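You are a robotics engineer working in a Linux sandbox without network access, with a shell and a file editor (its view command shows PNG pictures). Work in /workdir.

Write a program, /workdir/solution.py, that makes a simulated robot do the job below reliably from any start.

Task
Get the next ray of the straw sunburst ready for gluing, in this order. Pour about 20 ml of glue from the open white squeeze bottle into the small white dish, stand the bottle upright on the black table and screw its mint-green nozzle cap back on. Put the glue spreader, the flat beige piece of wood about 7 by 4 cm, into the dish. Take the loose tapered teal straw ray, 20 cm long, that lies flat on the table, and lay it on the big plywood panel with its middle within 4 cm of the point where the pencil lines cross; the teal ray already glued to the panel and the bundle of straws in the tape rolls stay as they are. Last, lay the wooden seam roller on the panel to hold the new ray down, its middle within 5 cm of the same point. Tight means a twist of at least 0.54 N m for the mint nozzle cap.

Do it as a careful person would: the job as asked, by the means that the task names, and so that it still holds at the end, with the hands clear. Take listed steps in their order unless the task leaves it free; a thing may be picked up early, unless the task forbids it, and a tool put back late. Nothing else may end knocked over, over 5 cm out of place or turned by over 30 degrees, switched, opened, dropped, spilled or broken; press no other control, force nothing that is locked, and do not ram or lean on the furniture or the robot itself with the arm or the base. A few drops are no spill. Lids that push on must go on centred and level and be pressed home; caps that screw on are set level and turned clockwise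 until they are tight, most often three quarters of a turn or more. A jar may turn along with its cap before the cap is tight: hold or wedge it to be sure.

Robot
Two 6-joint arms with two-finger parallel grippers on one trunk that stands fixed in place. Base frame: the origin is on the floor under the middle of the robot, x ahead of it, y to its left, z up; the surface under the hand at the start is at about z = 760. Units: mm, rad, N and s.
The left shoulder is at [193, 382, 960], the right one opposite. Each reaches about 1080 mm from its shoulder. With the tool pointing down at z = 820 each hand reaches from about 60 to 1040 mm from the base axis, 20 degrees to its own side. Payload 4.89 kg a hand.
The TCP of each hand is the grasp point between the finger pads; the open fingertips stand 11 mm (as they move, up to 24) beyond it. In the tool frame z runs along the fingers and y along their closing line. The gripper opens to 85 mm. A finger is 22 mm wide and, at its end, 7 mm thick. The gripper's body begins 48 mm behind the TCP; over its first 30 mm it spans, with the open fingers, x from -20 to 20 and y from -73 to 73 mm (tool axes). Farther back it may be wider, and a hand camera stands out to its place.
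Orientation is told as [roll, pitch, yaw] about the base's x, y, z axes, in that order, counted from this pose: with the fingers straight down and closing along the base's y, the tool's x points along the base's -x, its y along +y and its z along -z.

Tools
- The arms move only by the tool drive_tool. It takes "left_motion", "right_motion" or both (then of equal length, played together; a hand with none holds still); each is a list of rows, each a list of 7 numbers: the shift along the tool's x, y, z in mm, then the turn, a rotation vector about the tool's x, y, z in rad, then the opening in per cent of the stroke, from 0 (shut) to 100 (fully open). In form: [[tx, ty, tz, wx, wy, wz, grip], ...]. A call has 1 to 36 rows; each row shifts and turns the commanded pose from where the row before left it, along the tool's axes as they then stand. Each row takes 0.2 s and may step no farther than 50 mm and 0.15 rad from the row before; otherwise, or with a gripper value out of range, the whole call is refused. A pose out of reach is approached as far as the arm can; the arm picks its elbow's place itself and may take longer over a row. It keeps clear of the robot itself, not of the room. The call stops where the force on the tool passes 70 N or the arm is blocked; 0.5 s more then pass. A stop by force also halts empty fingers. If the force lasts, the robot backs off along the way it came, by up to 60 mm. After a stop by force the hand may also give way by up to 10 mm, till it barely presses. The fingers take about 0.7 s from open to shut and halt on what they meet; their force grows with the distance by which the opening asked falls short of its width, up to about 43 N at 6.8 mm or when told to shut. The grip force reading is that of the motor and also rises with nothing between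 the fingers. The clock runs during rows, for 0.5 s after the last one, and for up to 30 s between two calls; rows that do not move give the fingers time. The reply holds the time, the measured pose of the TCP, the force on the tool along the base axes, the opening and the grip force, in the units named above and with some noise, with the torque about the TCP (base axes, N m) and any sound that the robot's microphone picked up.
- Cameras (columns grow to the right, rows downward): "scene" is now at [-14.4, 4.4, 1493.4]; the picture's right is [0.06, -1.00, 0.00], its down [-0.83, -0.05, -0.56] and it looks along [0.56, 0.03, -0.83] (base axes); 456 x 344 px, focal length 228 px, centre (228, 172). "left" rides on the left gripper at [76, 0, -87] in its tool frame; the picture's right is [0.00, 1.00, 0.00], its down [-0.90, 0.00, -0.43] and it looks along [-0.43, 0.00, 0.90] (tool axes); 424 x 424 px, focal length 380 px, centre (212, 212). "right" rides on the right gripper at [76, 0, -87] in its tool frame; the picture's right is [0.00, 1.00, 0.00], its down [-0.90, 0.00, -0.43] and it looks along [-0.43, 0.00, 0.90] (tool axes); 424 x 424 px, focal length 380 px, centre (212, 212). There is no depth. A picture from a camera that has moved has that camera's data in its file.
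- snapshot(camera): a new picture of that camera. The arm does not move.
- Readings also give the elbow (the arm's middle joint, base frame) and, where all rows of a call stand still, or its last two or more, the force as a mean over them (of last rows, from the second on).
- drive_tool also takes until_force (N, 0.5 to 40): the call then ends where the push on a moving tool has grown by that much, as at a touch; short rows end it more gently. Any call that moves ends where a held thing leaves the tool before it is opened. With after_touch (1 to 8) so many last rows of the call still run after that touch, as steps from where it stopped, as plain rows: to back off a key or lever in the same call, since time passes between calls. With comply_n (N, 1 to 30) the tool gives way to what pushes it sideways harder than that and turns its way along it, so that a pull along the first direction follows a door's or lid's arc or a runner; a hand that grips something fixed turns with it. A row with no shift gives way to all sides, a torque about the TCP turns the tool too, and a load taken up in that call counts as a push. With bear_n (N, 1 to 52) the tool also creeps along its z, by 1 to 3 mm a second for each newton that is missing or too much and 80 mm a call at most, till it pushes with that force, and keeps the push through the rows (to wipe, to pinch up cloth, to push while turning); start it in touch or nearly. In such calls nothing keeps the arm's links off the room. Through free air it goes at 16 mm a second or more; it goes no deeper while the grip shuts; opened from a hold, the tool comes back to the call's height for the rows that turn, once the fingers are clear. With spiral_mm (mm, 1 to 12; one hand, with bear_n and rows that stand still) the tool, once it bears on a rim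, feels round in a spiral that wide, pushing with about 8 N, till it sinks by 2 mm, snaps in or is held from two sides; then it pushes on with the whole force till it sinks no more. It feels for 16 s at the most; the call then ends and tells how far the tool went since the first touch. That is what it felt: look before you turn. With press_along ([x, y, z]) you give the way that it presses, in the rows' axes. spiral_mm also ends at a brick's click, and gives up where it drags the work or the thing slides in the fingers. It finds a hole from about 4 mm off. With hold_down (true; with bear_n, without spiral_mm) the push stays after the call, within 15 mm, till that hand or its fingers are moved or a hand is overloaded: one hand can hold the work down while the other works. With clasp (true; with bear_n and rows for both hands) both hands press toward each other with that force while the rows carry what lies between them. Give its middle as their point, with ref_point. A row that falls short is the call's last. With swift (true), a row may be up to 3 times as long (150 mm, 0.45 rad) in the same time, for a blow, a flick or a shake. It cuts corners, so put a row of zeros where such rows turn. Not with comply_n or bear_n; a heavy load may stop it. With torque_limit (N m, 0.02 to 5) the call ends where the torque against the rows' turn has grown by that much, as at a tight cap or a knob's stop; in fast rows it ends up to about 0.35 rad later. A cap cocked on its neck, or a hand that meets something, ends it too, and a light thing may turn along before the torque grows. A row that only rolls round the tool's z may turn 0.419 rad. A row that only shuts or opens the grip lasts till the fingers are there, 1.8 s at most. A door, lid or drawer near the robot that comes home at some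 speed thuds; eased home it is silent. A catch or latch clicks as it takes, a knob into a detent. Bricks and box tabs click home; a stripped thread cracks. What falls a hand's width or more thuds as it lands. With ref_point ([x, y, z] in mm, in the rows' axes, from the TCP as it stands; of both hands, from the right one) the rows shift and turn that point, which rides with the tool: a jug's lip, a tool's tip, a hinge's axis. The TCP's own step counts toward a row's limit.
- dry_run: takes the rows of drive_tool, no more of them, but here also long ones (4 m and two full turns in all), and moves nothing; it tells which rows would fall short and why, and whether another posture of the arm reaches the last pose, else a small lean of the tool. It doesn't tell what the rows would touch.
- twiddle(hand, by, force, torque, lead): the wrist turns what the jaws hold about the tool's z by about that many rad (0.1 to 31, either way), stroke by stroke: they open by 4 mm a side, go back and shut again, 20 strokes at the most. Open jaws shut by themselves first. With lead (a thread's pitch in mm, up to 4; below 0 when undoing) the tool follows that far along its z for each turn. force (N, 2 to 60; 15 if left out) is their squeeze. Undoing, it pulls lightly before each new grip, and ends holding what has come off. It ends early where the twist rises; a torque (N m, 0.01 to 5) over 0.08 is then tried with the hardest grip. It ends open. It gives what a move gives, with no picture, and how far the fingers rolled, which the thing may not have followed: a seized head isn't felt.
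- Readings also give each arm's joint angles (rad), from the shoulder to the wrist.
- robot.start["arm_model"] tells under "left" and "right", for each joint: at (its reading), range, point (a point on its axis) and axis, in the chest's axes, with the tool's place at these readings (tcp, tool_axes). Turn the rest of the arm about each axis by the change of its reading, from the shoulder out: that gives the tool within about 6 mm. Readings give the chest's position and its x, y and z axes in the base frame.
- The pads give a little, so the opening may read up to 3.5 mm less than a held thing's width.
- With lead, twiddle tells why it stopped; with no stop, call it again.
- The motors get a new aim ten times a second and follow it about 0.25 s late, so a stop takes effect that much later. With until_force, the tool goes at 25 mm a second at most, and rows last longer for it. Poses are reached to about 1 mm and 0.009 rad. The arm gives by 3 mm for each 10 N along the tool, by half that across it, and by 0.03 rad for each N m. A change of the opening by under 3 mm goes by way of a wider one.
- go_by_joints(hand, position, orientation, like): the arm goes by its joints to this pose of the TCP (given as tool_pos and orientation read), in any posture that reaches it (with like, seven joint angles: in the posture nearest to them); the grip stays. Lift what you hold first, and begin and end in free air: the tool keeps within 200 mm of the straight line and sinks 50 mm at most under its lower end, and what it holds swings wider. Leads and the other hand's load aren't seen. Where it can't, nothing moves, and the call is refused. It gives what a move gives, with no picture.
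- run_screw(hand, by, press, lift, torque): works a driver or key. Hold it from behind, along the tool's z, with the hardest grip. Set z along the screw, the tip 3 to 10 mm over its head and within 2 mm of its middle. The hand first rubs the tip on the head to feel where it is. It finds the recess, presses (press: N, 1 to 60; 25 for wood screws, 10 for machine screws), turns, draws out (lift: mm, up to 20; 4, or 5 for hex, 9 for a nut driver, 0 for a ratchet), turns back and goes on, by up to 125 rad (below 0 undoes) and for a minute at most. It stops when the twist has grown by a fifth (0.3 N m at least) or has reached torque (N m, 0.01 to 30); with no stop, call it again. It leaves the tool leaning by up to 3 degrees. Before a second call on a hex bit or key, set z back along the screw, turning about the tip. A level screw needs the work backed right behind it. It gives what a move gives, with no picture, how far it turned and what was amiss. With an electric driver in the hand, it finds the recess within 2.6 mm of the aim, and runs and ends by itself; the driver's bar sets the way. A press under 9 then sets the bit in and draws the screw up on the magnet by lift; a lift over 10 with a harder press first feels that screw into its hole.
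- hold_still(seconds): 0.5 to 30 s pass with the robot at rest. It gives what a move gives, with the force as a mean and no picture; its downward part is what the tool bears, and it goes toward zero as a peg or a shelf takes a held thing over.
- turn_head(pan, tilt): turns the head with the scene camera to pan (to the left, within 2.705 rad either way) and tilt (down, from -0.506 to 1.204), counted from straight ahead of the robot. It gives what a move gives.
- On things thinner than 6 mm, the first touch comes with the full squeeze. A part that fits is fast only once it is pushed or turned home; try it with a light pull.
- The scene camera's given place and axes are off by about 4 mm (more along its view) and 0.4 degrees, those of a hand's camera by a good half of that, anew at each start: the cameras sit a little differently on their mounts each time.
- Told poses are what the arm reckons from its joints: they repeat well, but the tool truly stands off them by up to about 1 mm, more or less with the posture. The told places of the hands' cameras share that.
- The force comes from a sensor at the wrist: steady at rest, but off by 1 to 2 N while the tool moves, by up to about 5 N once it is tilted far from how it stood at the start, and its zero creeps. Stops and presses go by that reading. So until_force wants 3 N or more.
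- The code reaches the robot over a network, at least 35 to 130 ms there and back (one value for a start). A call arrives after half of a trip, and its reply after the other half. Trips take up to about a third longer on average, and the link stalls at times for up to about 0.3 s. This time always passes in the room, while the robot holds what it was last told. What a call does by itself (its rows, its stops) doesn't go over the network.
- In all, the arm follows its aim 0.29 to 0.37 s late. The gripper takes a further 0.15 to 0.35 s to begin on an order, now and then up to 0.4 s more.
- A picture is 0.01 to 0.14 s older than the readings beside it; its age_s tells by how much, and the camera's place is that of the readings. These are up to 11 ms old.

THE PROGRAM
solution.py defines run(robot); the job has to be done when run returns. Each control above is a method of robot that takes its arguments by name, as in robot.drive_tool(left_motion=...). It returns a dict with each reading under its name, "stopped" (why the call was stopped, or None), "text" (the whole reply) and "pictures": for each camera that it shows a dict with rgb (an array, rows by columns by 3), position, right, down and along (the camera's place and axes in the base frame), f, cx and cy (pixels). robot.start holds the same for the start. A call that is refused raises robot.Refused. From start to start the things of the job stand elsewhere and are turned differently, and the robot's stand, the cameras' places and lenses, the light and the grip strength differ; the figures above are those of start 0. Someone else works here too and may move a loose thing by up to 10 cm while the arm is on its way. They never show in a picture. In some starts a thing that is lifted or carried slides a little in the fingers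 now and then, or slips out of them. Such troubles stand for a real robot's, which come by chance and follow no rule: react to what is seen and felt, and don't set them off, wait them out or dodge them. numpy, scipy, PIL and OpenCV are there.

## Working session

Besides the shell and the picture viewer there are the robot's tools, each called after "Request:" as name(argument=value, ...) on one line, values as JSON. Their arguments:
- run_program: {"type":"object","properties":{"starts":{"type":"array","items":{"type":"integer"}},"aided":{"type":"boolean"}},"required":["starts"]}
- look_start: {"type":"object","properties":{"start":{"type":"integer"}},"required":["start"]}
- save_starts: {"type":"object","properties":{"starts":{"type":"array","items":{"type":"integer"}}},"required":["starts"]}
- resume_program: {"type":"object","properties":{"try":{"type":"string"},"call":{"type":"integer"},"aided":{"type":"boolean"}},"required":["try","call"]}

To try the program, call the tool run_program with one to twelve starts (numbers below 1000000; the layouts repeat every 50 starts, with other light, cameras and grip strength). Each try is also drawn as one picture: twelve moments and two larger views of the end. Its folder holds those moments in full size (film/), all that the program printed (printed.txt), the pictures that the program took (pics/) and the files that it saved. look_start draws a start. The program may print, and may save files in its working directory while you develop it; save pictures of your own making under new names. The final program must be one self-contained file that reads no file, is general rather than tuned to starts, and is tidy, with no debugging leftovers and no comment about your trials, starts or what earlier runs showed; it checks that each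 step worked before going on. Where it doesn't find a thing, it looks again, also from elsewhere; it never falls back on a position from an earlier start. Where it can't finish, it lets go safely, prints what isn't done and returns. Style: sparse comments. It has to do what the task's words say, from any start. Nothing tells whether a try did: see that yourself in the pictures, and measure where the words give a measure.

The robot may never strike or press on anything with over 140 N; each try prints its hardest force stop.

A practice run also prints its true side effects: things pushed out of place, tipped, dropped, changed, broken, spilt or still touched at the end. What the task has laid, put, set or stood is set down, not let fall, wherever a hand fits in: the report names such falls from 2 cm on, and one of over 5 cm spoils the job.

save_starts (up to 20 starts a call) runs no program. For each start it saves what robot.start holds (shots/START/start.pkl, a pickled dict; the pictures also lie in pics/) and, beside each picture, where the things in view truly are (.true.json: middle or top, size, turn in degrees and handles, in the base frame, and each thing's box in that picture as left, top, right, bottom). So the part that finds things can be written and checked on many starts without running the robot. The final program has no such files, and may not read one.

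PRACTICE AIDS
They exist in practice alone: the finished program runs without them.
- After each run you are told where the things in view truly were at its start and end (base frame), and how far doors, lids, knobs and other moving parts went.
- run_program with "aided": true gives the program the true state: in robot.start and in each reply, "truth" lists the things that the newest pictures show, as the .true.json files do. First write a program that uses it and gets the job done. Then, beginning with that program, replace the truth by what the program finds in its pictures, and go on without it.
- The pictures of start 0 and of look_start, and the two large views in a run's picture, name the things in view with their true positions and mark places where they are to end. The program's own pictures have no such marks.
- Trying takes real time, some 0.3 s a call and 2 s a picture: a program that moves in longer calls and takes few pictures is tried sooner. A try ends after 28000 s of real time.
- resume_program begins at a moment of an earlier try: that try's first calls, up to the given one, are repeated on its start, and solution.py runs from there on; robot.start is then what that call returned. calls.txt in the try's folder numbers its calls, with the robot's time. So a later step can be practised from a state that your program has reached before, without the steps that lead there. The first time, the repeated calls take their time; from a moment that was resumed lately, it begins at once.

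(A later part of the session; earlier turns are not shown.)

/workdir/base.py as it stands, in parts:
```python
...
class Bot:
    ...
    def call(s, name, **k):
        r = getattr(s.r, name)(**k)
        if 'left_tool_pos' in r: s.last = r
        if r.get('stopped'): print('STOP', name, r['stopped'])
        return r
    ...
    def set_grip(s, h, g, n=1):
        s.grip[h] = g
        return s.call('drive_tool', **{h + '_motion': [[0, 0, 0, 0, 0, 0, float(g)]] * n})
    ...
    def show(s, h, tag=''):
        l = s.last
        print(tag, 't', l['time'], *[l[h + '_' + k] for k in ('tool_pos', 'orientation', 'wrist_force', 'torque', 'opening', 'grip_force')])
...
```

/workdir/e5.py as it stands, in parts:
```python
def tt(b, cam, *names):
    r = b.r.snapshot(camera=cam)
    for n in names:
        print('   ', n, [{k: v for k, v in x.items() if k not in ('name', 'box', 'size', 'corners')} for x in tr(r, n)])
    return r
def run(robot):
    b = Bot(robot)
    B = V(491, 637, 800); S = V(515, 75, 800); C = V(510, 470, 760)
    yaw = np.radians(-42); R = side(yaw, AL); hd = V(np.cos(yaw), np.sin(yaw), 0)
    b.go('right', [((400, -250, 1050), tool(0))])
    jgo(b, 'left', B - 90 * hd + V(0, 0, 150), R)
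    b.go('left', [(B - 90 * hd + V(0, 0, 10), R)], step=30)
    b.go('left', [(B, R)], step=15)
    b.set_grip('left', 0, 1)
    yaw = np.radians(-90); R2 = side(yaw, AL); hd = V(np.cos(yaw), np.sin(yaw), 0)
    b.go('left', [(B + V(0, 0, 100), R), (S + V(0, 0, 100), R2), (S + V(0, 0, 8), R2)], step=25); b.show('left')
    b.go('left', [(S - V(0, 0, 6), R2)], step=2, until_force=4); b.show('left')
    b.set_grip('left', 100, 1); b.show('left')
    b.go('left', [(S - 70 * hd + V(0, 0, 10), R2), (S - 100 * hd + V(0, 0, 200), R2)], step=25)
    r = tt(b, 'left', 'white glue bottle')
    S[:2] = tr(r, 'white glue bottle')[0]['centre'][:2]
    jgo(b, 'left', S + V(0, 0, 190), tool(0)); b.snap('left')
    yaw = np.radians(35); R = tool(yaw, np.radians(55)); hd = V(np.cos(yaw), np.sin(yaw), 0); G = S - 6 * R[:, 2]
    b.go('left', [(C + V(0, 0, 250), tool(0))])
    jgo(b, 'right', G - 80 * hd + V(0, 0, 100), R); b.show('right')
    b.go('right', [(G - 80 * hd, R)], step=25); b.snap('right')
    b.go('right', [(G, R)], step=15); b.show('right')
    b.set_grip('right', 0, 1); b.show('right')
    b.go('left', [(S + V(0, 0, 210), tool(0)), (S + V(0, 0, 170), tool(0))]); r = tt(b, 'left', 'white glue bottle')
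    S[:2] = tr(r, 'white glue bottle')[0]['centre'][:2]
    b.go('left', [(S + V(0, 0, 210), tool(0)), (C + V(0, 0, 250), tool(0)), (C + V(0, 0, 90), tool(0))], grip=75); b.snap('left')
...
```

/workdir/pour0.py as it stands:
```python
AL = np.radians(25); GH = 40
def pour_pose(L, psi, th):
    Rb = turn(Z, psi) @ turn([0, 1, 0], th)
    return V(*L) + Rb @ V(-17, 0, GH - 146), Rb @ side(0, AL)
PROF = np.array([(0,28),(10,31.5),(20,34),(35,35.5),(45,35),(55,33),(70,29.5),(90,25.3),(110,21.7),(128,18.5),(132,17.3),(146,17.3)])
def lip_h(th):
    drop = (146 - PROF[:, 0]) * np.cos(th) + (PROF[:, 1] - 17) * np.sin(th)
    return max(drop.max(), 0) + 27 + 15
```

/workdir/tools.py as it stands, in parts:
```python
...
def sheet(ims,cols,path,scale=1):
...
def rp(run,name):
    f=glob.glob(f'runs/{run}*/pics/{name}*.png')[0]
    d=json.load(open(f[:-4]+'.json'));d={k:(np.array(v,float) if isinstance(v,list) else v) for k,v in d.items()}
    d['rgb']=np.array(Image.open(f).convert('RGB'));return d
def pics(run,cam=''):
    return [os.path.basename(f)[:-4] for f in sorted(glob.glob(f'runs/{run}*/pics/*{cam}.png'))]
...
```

Request:
run_program(starts=[0], aided=true)

```text
start 0: the program ran to its end; ended at 82 s after 51 calls; force stops 0; side effects: glue bottle is still touched; glue bottle/cap is still touched; picture: runs/009_start0/film.png
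truly, at the start (base frame, mm): white glue bottle middle [491.0, 637.0, 833.0], turned 23.0 degrees; white glue dish middle [720.0, 650.0, 774.0], turned 90.0 degrees; black work table top [760.0, 250.0, 760.0], turned 90.0 degrees; veneer glue spreader middle [835.0, 563.0, 762.0], turned 73.0 degrees; cut teal ray middle [600.0, -80.0, 760.0], its own corners [[700.0, -84.0, 760.0], [500.0, -71.0, 760.0], [500.0, -80.0, 760.0], [700.0, -85.0, 760.0]], 100% lying open; pencilled plywood panel middle [699.0, 249.0, 765.0], turned 135.0 degrees; wooden seam roller middle [780.0, 59.0, 773.0], turned 135.0 degrees; veneer slip middle [584.0, 34.0, 760.0], turned 92.0 degrees; press platen middle [585.0, 985.0, 858.0], slid to 0.0 (shut 0.0, open 58.0); seam roller wheel middle [738.0, 8.0, 775.0], turned to -1.4 degrees (shut 0.0, open 360.0); small hammer middle [604.0, -205.0, 771.0], turned 28.0 degrees
truly, at the end (base frame, mm): white glue bottle middle [515.0, 75.0, 833.0], turned -26.0 degrees; white glue dish middle [720.0, 650.0, 774.0], turned 90.0 degrees; black work table top [760.0, 250.0, 760.0], turned 90.0 degrees; veneer glue spreader middle [835.0, 563.0, 762.0], turned 73.0 degrees; cut teal ray middle [600.0, -80.0, 760.0], its own corners [[700.0, -84.0, 760.0], [500.0, -71.0, 760.0], [500.0, -80.0, 760.0], [700.0, -85.0, 760.0]], 100% lying open; pencilled plywood panel middle [699.0, 249.0, 765.0], turned 135.0 degrees; wooden seam roller middle [780.0, 59.0, 773.0], turned 135.0 degrees; mint nozzle cap middle [515.0, 75.0, 922.0], turned -40.0 degrees; veneer slip middle [584.0, 34.0, 760.0], turned 92.0 degrees; seam roller wheel middle [738.0, 8.0, 775.0], turned to -1.4 degrees (shut 0.0, open 360.0); white straightedge middle [672.0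, 380.0, 773.0], turned 90.0 degrees; masking tape roll middle [850.0, -60.0, 886.0], turned 70.0 degrees; masking tape roll middle [849.0, -62.0, 814.0], turned -130.0 degrees; masking tape roll middle [850.0, -60.0, 778.0], turned 130.0 degrees; masking tape roll middle [851.0, -58.0, 850.0], turned -30.0 degrees; long teal straw middle [877.0, -50.0, 884.0], its own corners [[823.0, -42.0, 760.0], [944.0, -67.0, 1001.0], [944.0, -59.0, 1001.0], [823.0, -34.0, 761.0]], 82% lying open
truly, parts that move: press platen slides from 0 (shut) to 58 (open) mm: 0 at the start, 0 to 0 on the way, 0 at the end; seam roller wheel turns from 0 (shut) to 360 (open) degrees: -1.4 at the start, -1.4 to -1.4 on the way, -1.4 at the end
'tilt': 0, 'foot_top_z': [898.0, 950.0]}]
 t 71.4 [515.5, 75.0, 922.9] [-0.002, 0.0, 0.148] [-1.0, 1.1, 4.9] [-0.02, 0.03, 0.07] 42.5 42.4
       [0.1, -0.18, -0.25]  []
    white glue bottle [{'centre': [515.0, 75.0, 833.0], 'yaw': -26.0, 'tilt': 0, 'foot_top_z': [760.0, 906.0]}]
    mint nozzle cap [{'centre': [516.0, 75.0, 923.0], 'yaw': 98.0, 'tilt': 0, 'foot_top_z': [897.0, 949.0]}]
 t 73.1 [515.6, 75.1, 922.6] [-0.002, 0.0, -0.254] [-0.9, 0.9, 5.0] [0.01, 0.06, 0.06] 42.5 42.9
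       [0.16, -0.24, -0.23]  []
    white glue bottle [{'centre': [515.0, 75.0, 833.0], 'yaw': -26.0, 'tilt': 0, 'foot_top_z': [760.0, 906.0]}]
    mint nozzle cap [{'centre': [516.0, 75.0, 923.0], 'yaw': 75.0, 'tilt': 0, 'foot_top_z': [897.0, 949.0]}]
 t 74.7 [515.7, 75.3, 922.3] [-0.004, 0.0, -0.656] [-0.9, 0.9, 5.0] [-0.01, 0.05, 0.08] 42.5 41.9
       [0.12, -0.26, -0.25]  []
    white glue bottle [{'centre': [515.0, 75.0, 833.0], 'yaw': -26.0, 'tilt': 0, 'foot_top_z': [760.0, 906.0]}]
    mint nozzle cap [{'centre': [515.0, 75.0, 923.0], 'yaw': 52.0, 'tilt': 0, 'foot_top_z': [897.0, 949.0]}]
 t 76.4 [515.9, 74.9, 922.1] [-0.002, 0.002, -1.056] [-0.8, 2.8, 5.3] [-0.01, 0.04, 0.07] 42.5 42.6
       [0.22, -0.27, -0.27]  []
    white glue bottle [{'centre': [516.0, 75.0, 833.0], 'yaw': -26.0, 'tilt': 0, 'foot_top_z': [760.0, 906.0]}]
    mint nozzle cap [{'centre': [516.0, 74.0, 923.0], 'yaw': 29.0, 'tilt': 0, 'foot_top_z': [897.0, 949.0]}]
 t 78.1 [515.8, 75.3, 922.0] [-0.002, 0.002, -1.454] [0.1, 2.5, 5.0] [-0.12, 0.09, 0.07] 42.5 42.5
       [0.1, -0.21, -0.28]  []
    white glue bottle [{'centre': [515.0, 75.0, 833.0], 'yaw': -26.0, 'tilt': 0, 'foot_top_z': [760.0, 906.0]}]
    mint nozzle cap [{'centre': [515.0, 74.0, 922.0], 'yaw': 6.0, 'tilt': 0, 'foot_top_z': [896.0, 949.0]}]
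 t 79.7 [516.2, 75.5, 921.7] [-0.003, 0.002, -1.855] [-0.6, 1.6, 6.8] [-0.06, 0.07, 0.06] 42.5 42.1
       [0.14, -0.2, -0.19]  []
    white glue bottle [{'centre': [515.0, 75.0, 833.0], 'yaw': -26.0, 'tilt': 0, 'foot_top_z': [760.0, 906.0]}]
    mint nozzle cap [{'centre': [515.0, 75.0, 922.0], 'yaw': -17.0, 'tilt': 0, 'foot_top_z': [896.0, 948.0]}]
 t 81.4 [515.8, 75.4, 921.5] [-0.002, 0.003, -2.253] [1.4, 0.8, 6.7] [0.02, 0.07, 0.07] 42.5 42.5
       [0.13, -0.31, -0.15]  []
    white glue bottle [{'centre': [515.0, 75.0, 833.0], 'yaw': -26.0, 'tilt': 0, 'foot_top_z': [760.0, 906.0]}]
    mint nozzle cap [{'centre': [515.0, 75.0, 922.0], 'yaw': -40.0, 'tilt': 0, 'foot_top_z': [896.0, 948.0]}]
```

```bash
cd /workdir; head -24 runs/009_start0/printed.txt | cut -c1-190; python3 -c "
from tools import *
n=pics('009')[3:];print(n)
sheet([rp('009',k)['rgb'] for k in n[:10]],5,'tmp/a.png',.85)
"
```

```text
 t 20.6 [516.0, 74.7, 806.8] [0.005, 1.131, 1.576] [0.1, -2.4, -2.7] [-0.11, -0.06, -0.06] 70.4 43.4
STOP drive_tool stopped in row 6 (left hand): the force on the tool changed by as much as was asked; the commanded pose now lies on the row's line, as far along as the tool got
 t 22.5 [516.0, 75.6, 800.4] [-0.002, 1.133, 1.569] [0.0, -2.2, -0.9] [-0.09, -0.06, -0.1] 70.4 42.7
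 t 23.9 [516.1, 75.6, 800.4] [-0.002, 1.133, 1.569] [0.0, -2.0, -1.0] [-0.12, -0.06, -0.06] 85.1 0.0
    white glue bottle [{'centre': [515.0, 75.0, 833.0], 'yaw': -25.0, 'tilt': 0, 'foot_top_z': [760.0, 906.0]}]
 t 39.3 [445.5, 26.3, 902.8] [-0.002, -0.96, 0.611] [-0.1, 1.4, -1.2] [0.01, -0.17, -0.17] 85.1 0.1
 t 42.9 [511.5, 72.4, 803.2] [-0.002, -0.96, 0.611] [-1.6, 0.5, -2.2] [0.11, -0.4, -0.2] 85.1 0.1
 t 45.2 [511.5, 72.4, 803.7] [0.005, -0.956, 0.609] [-0.2, 1.6, 1.3] [-0.01, -0.18, -0.19] 70.8 42.8
    white glue bottle [{'centre': [516.0, 75.0, 833.0], 'yaw': -25.0, 'tilt': 0, 'foot_top_z': [760.0, 906.0]}]
 t 56.4 [509.4, 470.1, 786.0] [0.003, 0.0, 0.007] [0.0, 0.1, 0.2] [-0.01, -0.01, 0.02] 42.5 42.5
 t 62.0 [515.4, 75.1, 945.1] [-0.002, 0.002, 1.744] [-0.2, 0.2, 0.2] [-0.03, -0.04, 0.03] 42.5 42.5
    white glue bottle [{'centre': [515.0, 75.0, 833.0], 'yaw': -25.0, 'tilt': 0, 'foot_top_z': [760.0, 906.0]}]
    mint nozzle cap [{'centre': [515.0, 75.0, 946.0], 'yaw': -171.0, 'tilt': 0, 'foot_top_z': [919.0, 972.0]}]
STOP drive_tool stopped in row 9 (left hand): the force on the tool changed by as much as was asked; the commanded pose now lies on the row's line, as far along as the tool got
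 t 64.7 [515.1, 74.8, 931.5] [-0.002, 0.002, 1.744] [0.3, 0.1, 1.4] [-0.01, 0.04, 0.03] 42.5 42.4
 t 64.7 [511.4, 72.4, 803.6] [0.005, -0.956, 0.609] [0.4, 1.3, 0.2] [0.02, -0.14, -0.13] 70.8 42.4
[0.412, 0.274, 0.0, 1.819, 2.096, 1.571, 2.155]
    white glue bottle [{'centre': [515.0, 75.0, 833.0], 'yaw': -25.0, 'tilt': 0, 'foot_top_z': [760.0, 906.0]}]
    mint nozzle cap [{'centre': [515.0, 75.0, 932.0], 'yaw': -171.0, 'tilt': 0, 'foot_top_z': [906.0, 958.0]}]
 t 66.3 [515.3, 74.7, 925.1] [-0.002, 0.001, 1.344] [0.4, 0.2, 0.2] [-0.07, -0.02, 0.03] 42.5 42.5
       [0.01, -0.18, -0.17]  []
    white glue bottle [{'centre': [515.0, 75.0, 833.0], 'yaw': -25.0, 'tilt': 0, 'foot_top_z': [760.0, 906.0]}]
    mint nozzle cap [{'centre': [515.0, 75.0, 926.0], 'yaw': 166.0, 'tilt': 0, 'foot_top_z': [899.0, 952.0]}]
 t 68.1 [515.6, 74.7, 923.4] [-0.002, 0.0, 0.948] [-0.7, 1.5, 4.8] [-0.08, 0.07, 0.07] 42.5 42.3
['014_left', '016_left', '022_right', '027_left', '030_left', '032_left', '034_left', '037_left', '038_scene', '040_left', '042_left', '045_left', '047_left', '049_left', '051_left', '054_left', '056_left', '058_left', '061_left', '063_left']
```

View /workdir/tmp/a.png

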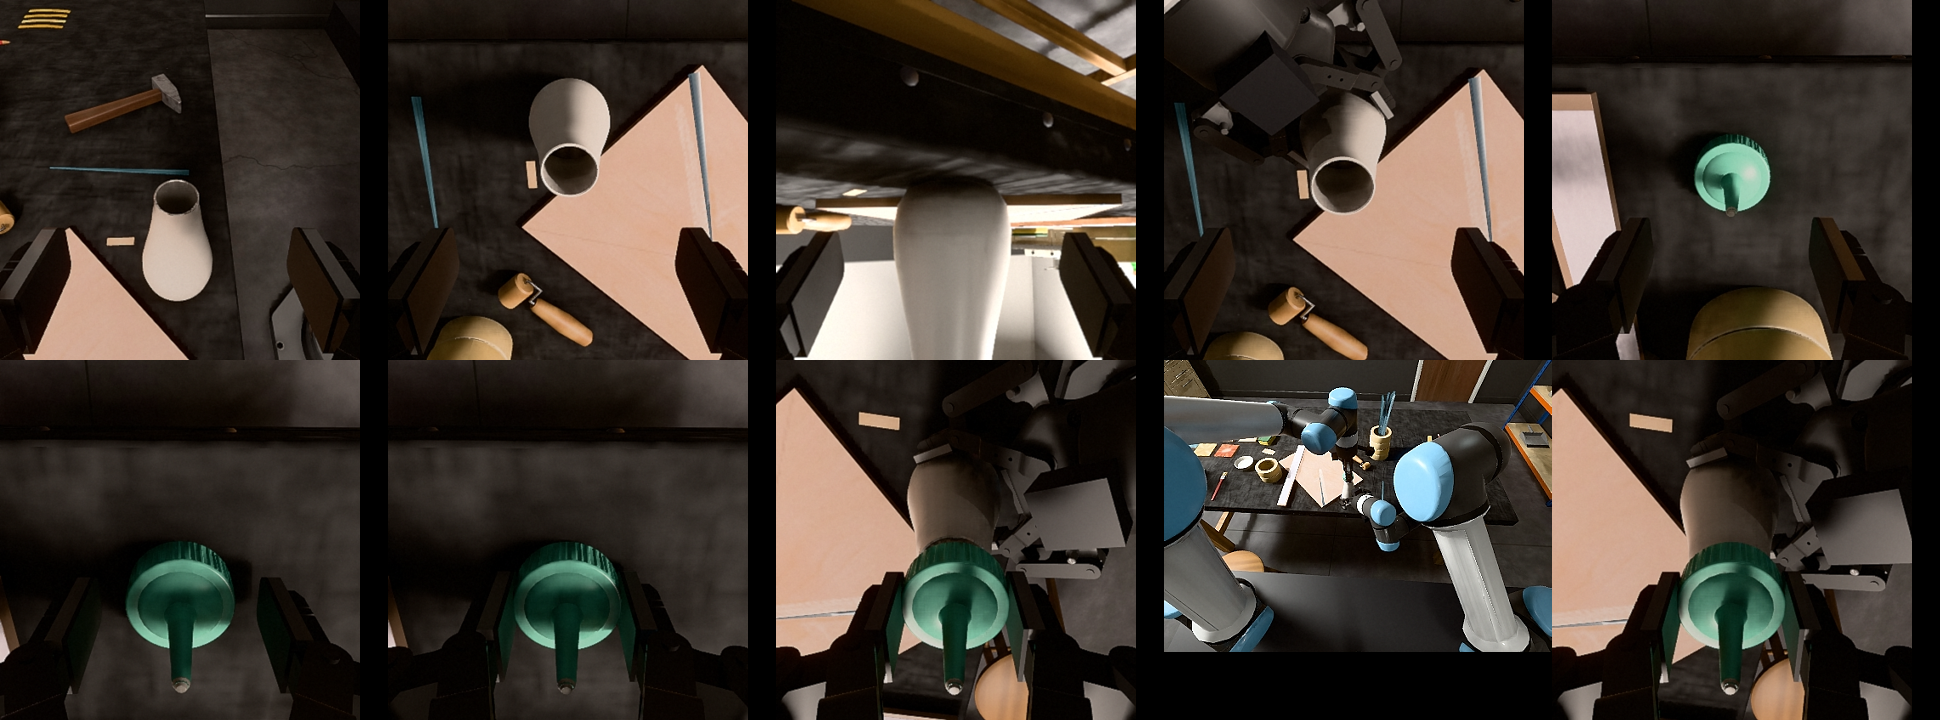

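View /workdir/runs/009_start0/film.png

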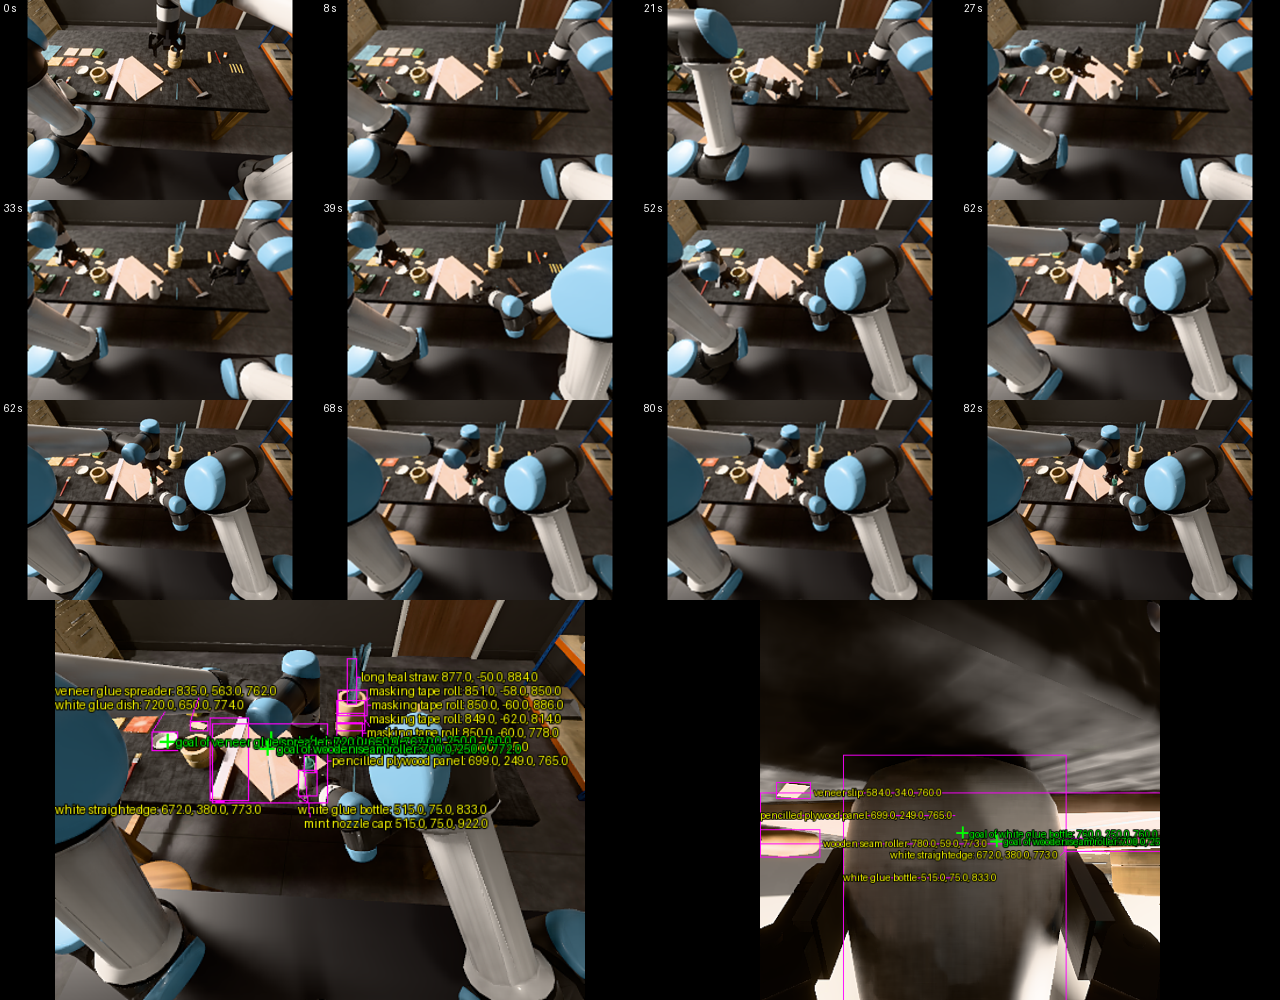

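```bash
cd /workdir
python3 - <<'E'
s=open('e5.py').read()
open('pour0.py','a').write(s[:s.index('def run(robot):')])
open('e6.py','w').write('''
def run(robot):
    b = Bot(robot); b.grip['left'] = 0; b.grip['right'] = 0
    def screw(n, a):
        for i in range(n):
            r = b.call('drive_tool', left_motion=[[0, 0, 0, 0, 0, a, 0]] * 3, bear_n=5, torque_limit=.3); b.show('left'); print('      ', r['right_torque'], r['text'].split('time:')[0])
            if r['stopped']: return True
    if not screw(3, .1):
        b.set_grip('left', 65); b.show('left')
        b.call('drive_tool', left_motion=[[0, 0, 0, 0, 0, -.4, 65]] * 12); b.show('left')
        tt(b, 'left', 'mint nozzle cap')
        b.set_grip('left', 0); b.show('left')
        screw(14, .1)
    tt(b, 'left', 'white glue bottle', 'mint nozzle cap')
    for i in range(12):
        r = b.call('drive_tool', left_motion=[[0, 0, 0, 0, 0, .02, 0]] * 2); b.show('left'); print('      ', r['right_torque'], r['text'].split('time:')[0])
        if i % 3 == 2: tt(b, 'left', 'white glue bottle', 'mint nozzle cap')
''')
E
cat kin.py base.py pour0.py e6.py > solution.py;  python3 -c "
from tools import *
im=rp('009','027')['rgb'];sheet([(255*(im/255.)**.5).astype(np.uint8)],1,'tmp/a.png',2)"
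```

```text
(no output)
```

Request:
resume_program(try="009_start0", call=51, aided=true)

```text
start 0: the program ran to its end; ended at 122 s after 35 calls; force stops 0; side effects: glue bottle is still touched; glue bottle/cap is still touched; picture: runs/010_start0/film.png
truly, at the start (base frame, mm): white glue bottle middle [491.0, 637.0, 833.0], turned 23.0 degrees; white glue dish middle [720.0, 650.0, 774.0], turned 90.0 degrees; black work table top [760.0, 250.0, 760.0], turned 90.0 degrees; veneer glue spreader middle [835.0, 563.0, 762.0], turned 73.0 degrees; cut teal ray middle [600.0, -80.0, 760.0], its own corners [[700.0, -84.0, 760.0], [500.0, -71.0, 760.0], [500.0, -80.0, 760.0], [700.0, -85.0, 760.0]], 100% lying open; pencilled plywood panel middle [699.0, 249.0, 765.0], turned 135.0 degrees; wooden seam roller middle [780.0, 59.0, 773.0], turned 135.0 degrees; veneer slip middle [584.0, 34.0, 760.0], turned 92.0 degrees; press platen middle [585.0, 985.0, 858.0], slid to 0.0 (shut 0.0, open 58.0); seam roller wheel middle [738.0, 8.0, 775.0], turned to -1.4 degrees (shut 0.0, open 360.0); small hammer middle [604.0, -205.0, 771.0], turned 28.0 degrees
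truly, at the end (base frame, mm): white glue bottle middle [517.0, 75.0, 833.0], turned -37.0 degrees; white glue dish middle [720.0, 650.0, 774.0], turned 90.0 degrees; veneer glue spreader middle [835.0, 563.0, 762.0], turned 73.0 degrees; cut teal ray middle [600.0, -80.0, 760.0], its own corners [[700.0, -84.0, 760.0], [500.0, -71.0, 760.0], [500.0, -80.0, 760.0], [700.0, -85.0, 760.0]], 100% lying open; pencilled plywood panel middle [699.0, 249.0, 765.0], turned 135.0 degrees; wooden seam roller middle [780.0, 59.0, 773.0], turned 135.0 degrees; mint nozzle cap middle [516.0, 74.0, 920.0], turned 64.0 degrees; veneer slip middle [584.0, 34.0, 760.0], turned 92.0 degrees; seam roller wheel middle [738.0, 8.0, 775.0], turned to -1.4 degrees (shut 0.0, open 360.0); white straightedge middle [672.0, 380.0, 773.0], turned 90.0 degrees; masking tape roll middle [850.0, -60.0, 886.0], turned 70.0 degrees; masking tape roll middle [849.0, -62.0, 814.0], turned -130.0 degrees; masking tape roll middle [850.0, -60.0, 778.0], turned 130.0 degrees; masking tape roll middle [851.0, -58.0, 850.0], turned -30.0 degrees; long teal straw middle [877.0, -50.0, 884.0], its own corners [[823.0, -42.0, 760.0], [944.0, -67.0, 1001.0], [944.0, -59.0, 1001.0], [823.0, -34.0, 761.0]], 82% lying open; long teal straw middle [875.0, -82.0, 889.0], its own corners [[814.0, -70.0, 761.0], [949.0, -109.0, 1008.0], [952.0, -101.0, 1008.0], [817.0, -62.0, 760.0]], 91% lying open
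truly, parts that move: press platen slides from 0 (shut) to 58 (open) mm: 0 at the start, 0 to 0 on the way, 0 at the end; seam roller wheel turns from 0 (shut) to 360 (open) degrees: -1.4 at the start, -1.4 to -1.4 on the way, -1.4 at the end
515.0, 74.0, 919.0], 'yaw': 86.0, 'tilt': 0, 'foot_top_z': [893.0, 945.0]}]
 t 109.0 [515.9, 75.4, 917.4] [0.002, 0.002, -1.573] [0.2, 1.5, 0.6] [-0.15, 0.11, -0.35] 42.0 42.4
       [0.21, -0.45, 0.21] 
 t 110.1 [516.0, 75.2, 917.5] [0.002, 0.0, -1.595] [0.5, -1.2, -0.1] [0.01, -0.14, 0.25] 42.0 42.6
       [-0.15, -0.07, -0.4] 
 t 111.3 [516.0, 75.1, 917.5] [0.002, 0.0, -1.62] [0.1, -0.5, -0.3] [-0.11, -0.08, 0.81] 42.0 42.8
       [-0.04, -0.03, -0.91] 
    white glue bottle [{'centre': [516.0, 74.0, 833.0], 'yaw': -28.0, 'tilt': 0, 'foot_top_z': [760.0, 906.0]}]
    mint nozzle cap [{'centre': [516.0, 74.0, 919.0], 'yaw': 82.0, 'tilt': 0, 'foot_top_z': [893.0, 945.0]}]
 t 112.5 [516.3, 74.9, 917.2] [0.0, 0.0, -1.654] [-0.9, -0.1, -0.4] [-0.08, -0.13, 0.88] 42.0 42.7
       [0.0, -0.09, -1.04] 
 t 113.7 [516.5, 74.9, 917.1] [0.0, -0.002, -1.693] [-0.7, 0.5, 1.8] [-0.07, 0.11, 1.02] 42.0 43.1
       [0.08, -0.3, -1.23] 
 t 114.9 [516.5, 74.9, 917.1] [0.0, -0.001, -1.73] [0.7, 0.1, -0.1] [-0.02, 0.12, 1.03] 42.0 42.6
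       [0.07, -0.49, -1.15] 
    white glue bottle [{'centre': [516.0, 74.0, 833.0], 'yaw': -28.0, 'tilt': 0, 'foot_top_z': [760.0, 906.0]}]
    mint nozzle cap [{'centre': [516.0, 74.0, 919.0], 'yaw': 76.0, 'tilt': 0, 'foot_top_z': [893.0, 945.0]}]
 t 116.2 [516.6, 75.0, 917.1] [0.0, -0.002, -1.773] [-0.4, 0.1, 0.0] [-0.09, -0.04, 1.04] 42.0 42.3
       [-0.11, -0.21, -1.29] 
 t 117.3 [516.4, 75.0, 917.1] [0.0, -0.002, -1.805] [0.4, 0.2, -0.1] [-0.1, -0.02, 1.25] 42.0 43.1
       [-0.05, -0.26, -1.41] 
 t 118.5 [516.2, 75.3, 917.2] [0.007, 0.002, -1.848] [2.6, 0.5, 0.4] [-0.02, -0.16, 1.17] 42.0 43.3
       [-0.03, -0.25, -1.31] 
    white glue bottle [{'centre': [516.0, 75.0, 833.0], 'yaw': -32.0, 'tilt': 0, 'foot_top_z': [760.0, 907.0]}]
    mint nozzle cap [{'centre': [515.0, 74.0, 919.0], 'yaw': 69.0, 'tilt': 0, 'foot_top_z': [893.0, 946.0]}]
 t 119.7 [516.3, 75.7, 917.6] [0.012, 0.007, -1.894] [3.6, 0.0, -0.1] [0.01, -0.31, 1.16] 42.0 42.3
       [-0.06, -0.26, -1.36] 
 t 120.9 [516.6, 75.3, 917.6] [0.011, 0.004, -1.929] [1.9, 1.2, 0.2] [-0.15, -0.23, 1.2] 42.0 42.3
       [0.0, -0.17, -1.41] 
 t 122.1 [516.5, 75.2, 917.6] [0.007, 0.004, -1.969] [1.4, 0.4, 0.0] [-0.2, -0.29, 1.16] 42.0 42.7
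       [0.02, -0.16, -1.38] 
    white glue bottle [{'centre': [517.0, 75.0, 833.0], 'yaw': -37.0, 'tilt': 1, 'foot_top_z': [759.0, 907.0]}]
    mint nozzle cap [{'centre': [516.0, 74.0, 920.0], 'yaw': 64.0, 'tilt': 1, 'foot_top_z': [893.0, 946.0]}]
```

```bash
cd /workdir; cut -c1-170 runs/010*/printed.txt | sed 's/\[5[0-9.]*, [0-9.]*, /[/' | paste - - | cut -c1-200 | head -24
```

```text
 t 82.8 [921.1] [-0.002, 0.002, -2.555] [0.3, 1.1, 4.4] [-0.07, 0.1, 0.06] 42.5 42.2	       [0.19, -0.26, -0.11] 
 t 84.2 [921.0] [-0.002, 0.004, -2.853] [0.3, 0.1, 4.8] [0.01, 0.01, 0.06] 42.5 42.5	       [0.05, -0.23, -0.12] 
 t 85.5 [920.8] [-0.003, 0.005, 3.128] [1.2, 0.5, 4.3] [0.0, 0.03, 0.07] 42.5 42.7	       [0.06, -0.32, -0.2] 
 t 87.5 [920.8] [-0.003, 0.004, 3.128] [0.0, 0.2, -0.2] [-0.04, -0.02, 0.03] 55.2 0.1	 t 90.7 [919.2] [0.002, 0.0, 1.646] [0.3, 0.6, -0.1] [-0.08, 0.04, 0.03] 55.2 0.0
    mint nozzle cap [{'centre': [921.0], 'yaw': -91.0, 'tilt': 0, 'foot_top_z': [895.0, 947.0]}]	 t 92.8 [919.4] [0.0, 0.0, 1.644] [0.2, 0.4, 2.6] [-0.01, 0.02, 0.02] 42.0 42.0
 t 94.2 [919.2] [0.0, -0.002, 1.344] [-0.7, 1.0, 4.5] [-0.07, 0.01, 0.08] 42.0 43.1	       [-0.03, -0.09, -0.25] 
 t 95.5 [919.0] [0.002, -0.002, 1.045] [-0.9, 1.0, 4.4] [-0.04, -0.01, 0.07] 42.0 42.2	       [0.0, -0.09, -0.21] 
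 t 96.9 [918.8] [0.002, 0.0, 0.747] [-0.6, 0.9, 5.2] [-0.03, 0.03, 0.07] 42.0 42.4	       [0.01, -0.12, -0.24] 
 t 98.3 [918.6] [0.002, 0.0, 0.445] [-0.4, 0.8, 2.7] [-0.07, 0.01, 0.07] 42.0 42.4	       [0.0, -0.11, -0.23] 
 t 99.6 [918.4] [0.002, 0.0, 0.148] [-0.8, 1.1, 5.2] [-0.06, 0.0, 0.05] 42.0 42.6	       [0.04, -0.19, -0.26] 
 t 101.0 [918.2] [0.002, 0.0, -0.154] [-0.5, 0.3, 4.8] [0.06, 0.03, 0.08] 42.0 42.8	       [0.03, -0.12, -0.24] 
 t 102.3 [918.2] [0.002, 0.0, -0.454] [-0.8, 0.7, 5.4] [-0.01, -0.01, 0.08] 42.0 42.2	       [0.02, -0.15, -0.26] 
 t 103.7 [918.0] [0.002, 0.0, -0.752] [-0.4, 0.7, 4.9] [-0.03, 0.0, 0.06] 42.0 42.6	       [0.02, -0.17, -0.24] 
 t 105.1 [917.9] [0.002, 0.001, -1.054] [0.1, 2.3, 2.7] [-0.01, 0.05, 0.07] 42.0 43.0	       [0.09, -0.14, -0.25] 
 t 106.4 [917.7] [0.002, 0.0, -1.347] [-0.4, 0.7, 4.9] [-0.06, -0.01, 0.33] 42.0 42.9	       [-0.02, -0.16, -0.48] 
STOP drive_tool stopped in row 3 (left hand): the torque grew by the amount asked; the commanded pose is now the measured one	 t 107.7 [917.4] [0.0, 0.002, -1.557] [0.0, 1.6, 0.9] [-0.02, 0.02, -0.79]
       [0.12, -0.16, 0.64] 	    white glue bottle [{'centre': [833.0], 'yaw': -25.0, 'tilt': 0, 'foot_top_z': [760.0, 906.0]}]
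    mint nozzle cap [{'centre': [919.0], 'yaw': 86.0, 'tilt': 0, 'foot_top_z': [893.0, 945.0]}]	 t 109.0 [917.4] [0.002, 0.002, -1.573] [0.2, 1.5, 0.6] [-0.15, 0.11, -0.35] 42.0 42.4
       [0.21, -0.45, 0.21] 	 t 110.1 [917.5] [0.002, 0.0, -1.595] [0.5, -1.2, -0.1] [0.01, -0.14, 0.25] 42.0 42.6
       [-0.15, -0.07, -0.4] 	 t 111.3 [917.5] [0.002, 0.0, -1.62] [0.1, -0.5, -0.3] [-0.11, -0.08, 0.81] 42.0 42.8
       [-0.04, -0.03, -0.91] 	    white glue bottle [{'centre': [833.0], 'yaw': -28.0, 'tilt': 0, 'foot_top_z': [760.0, 906.0]}]
    mint nozzle cap [{'centre': [919.0], 'yaw': 82.0, 'tilt': 0, 'foot_top_z': [893.0, 945.0]}]	 t 112.5 [917.2] [0.0, 0.0, -1.654] [-0.9, -0.1, -0.4] [-0.08, -0.13, 0.88] 42.0 42.7
       [0.0, -0.09, -1.04] 	 t 113.7 [917.1] [0.0, -0.002, -1.693] [-0.7, 0.5, 1.8] [-0.07, 0.11, 1.02] 42.0 43.1
       [0.08, -0.3, -1.23] 	 t 114.9 [917.1] [0.0, -0.001, -1.73] [0.7, 0.1, -0.1] [-0.02, 0.12, 1.03] 42.0 42.6
```

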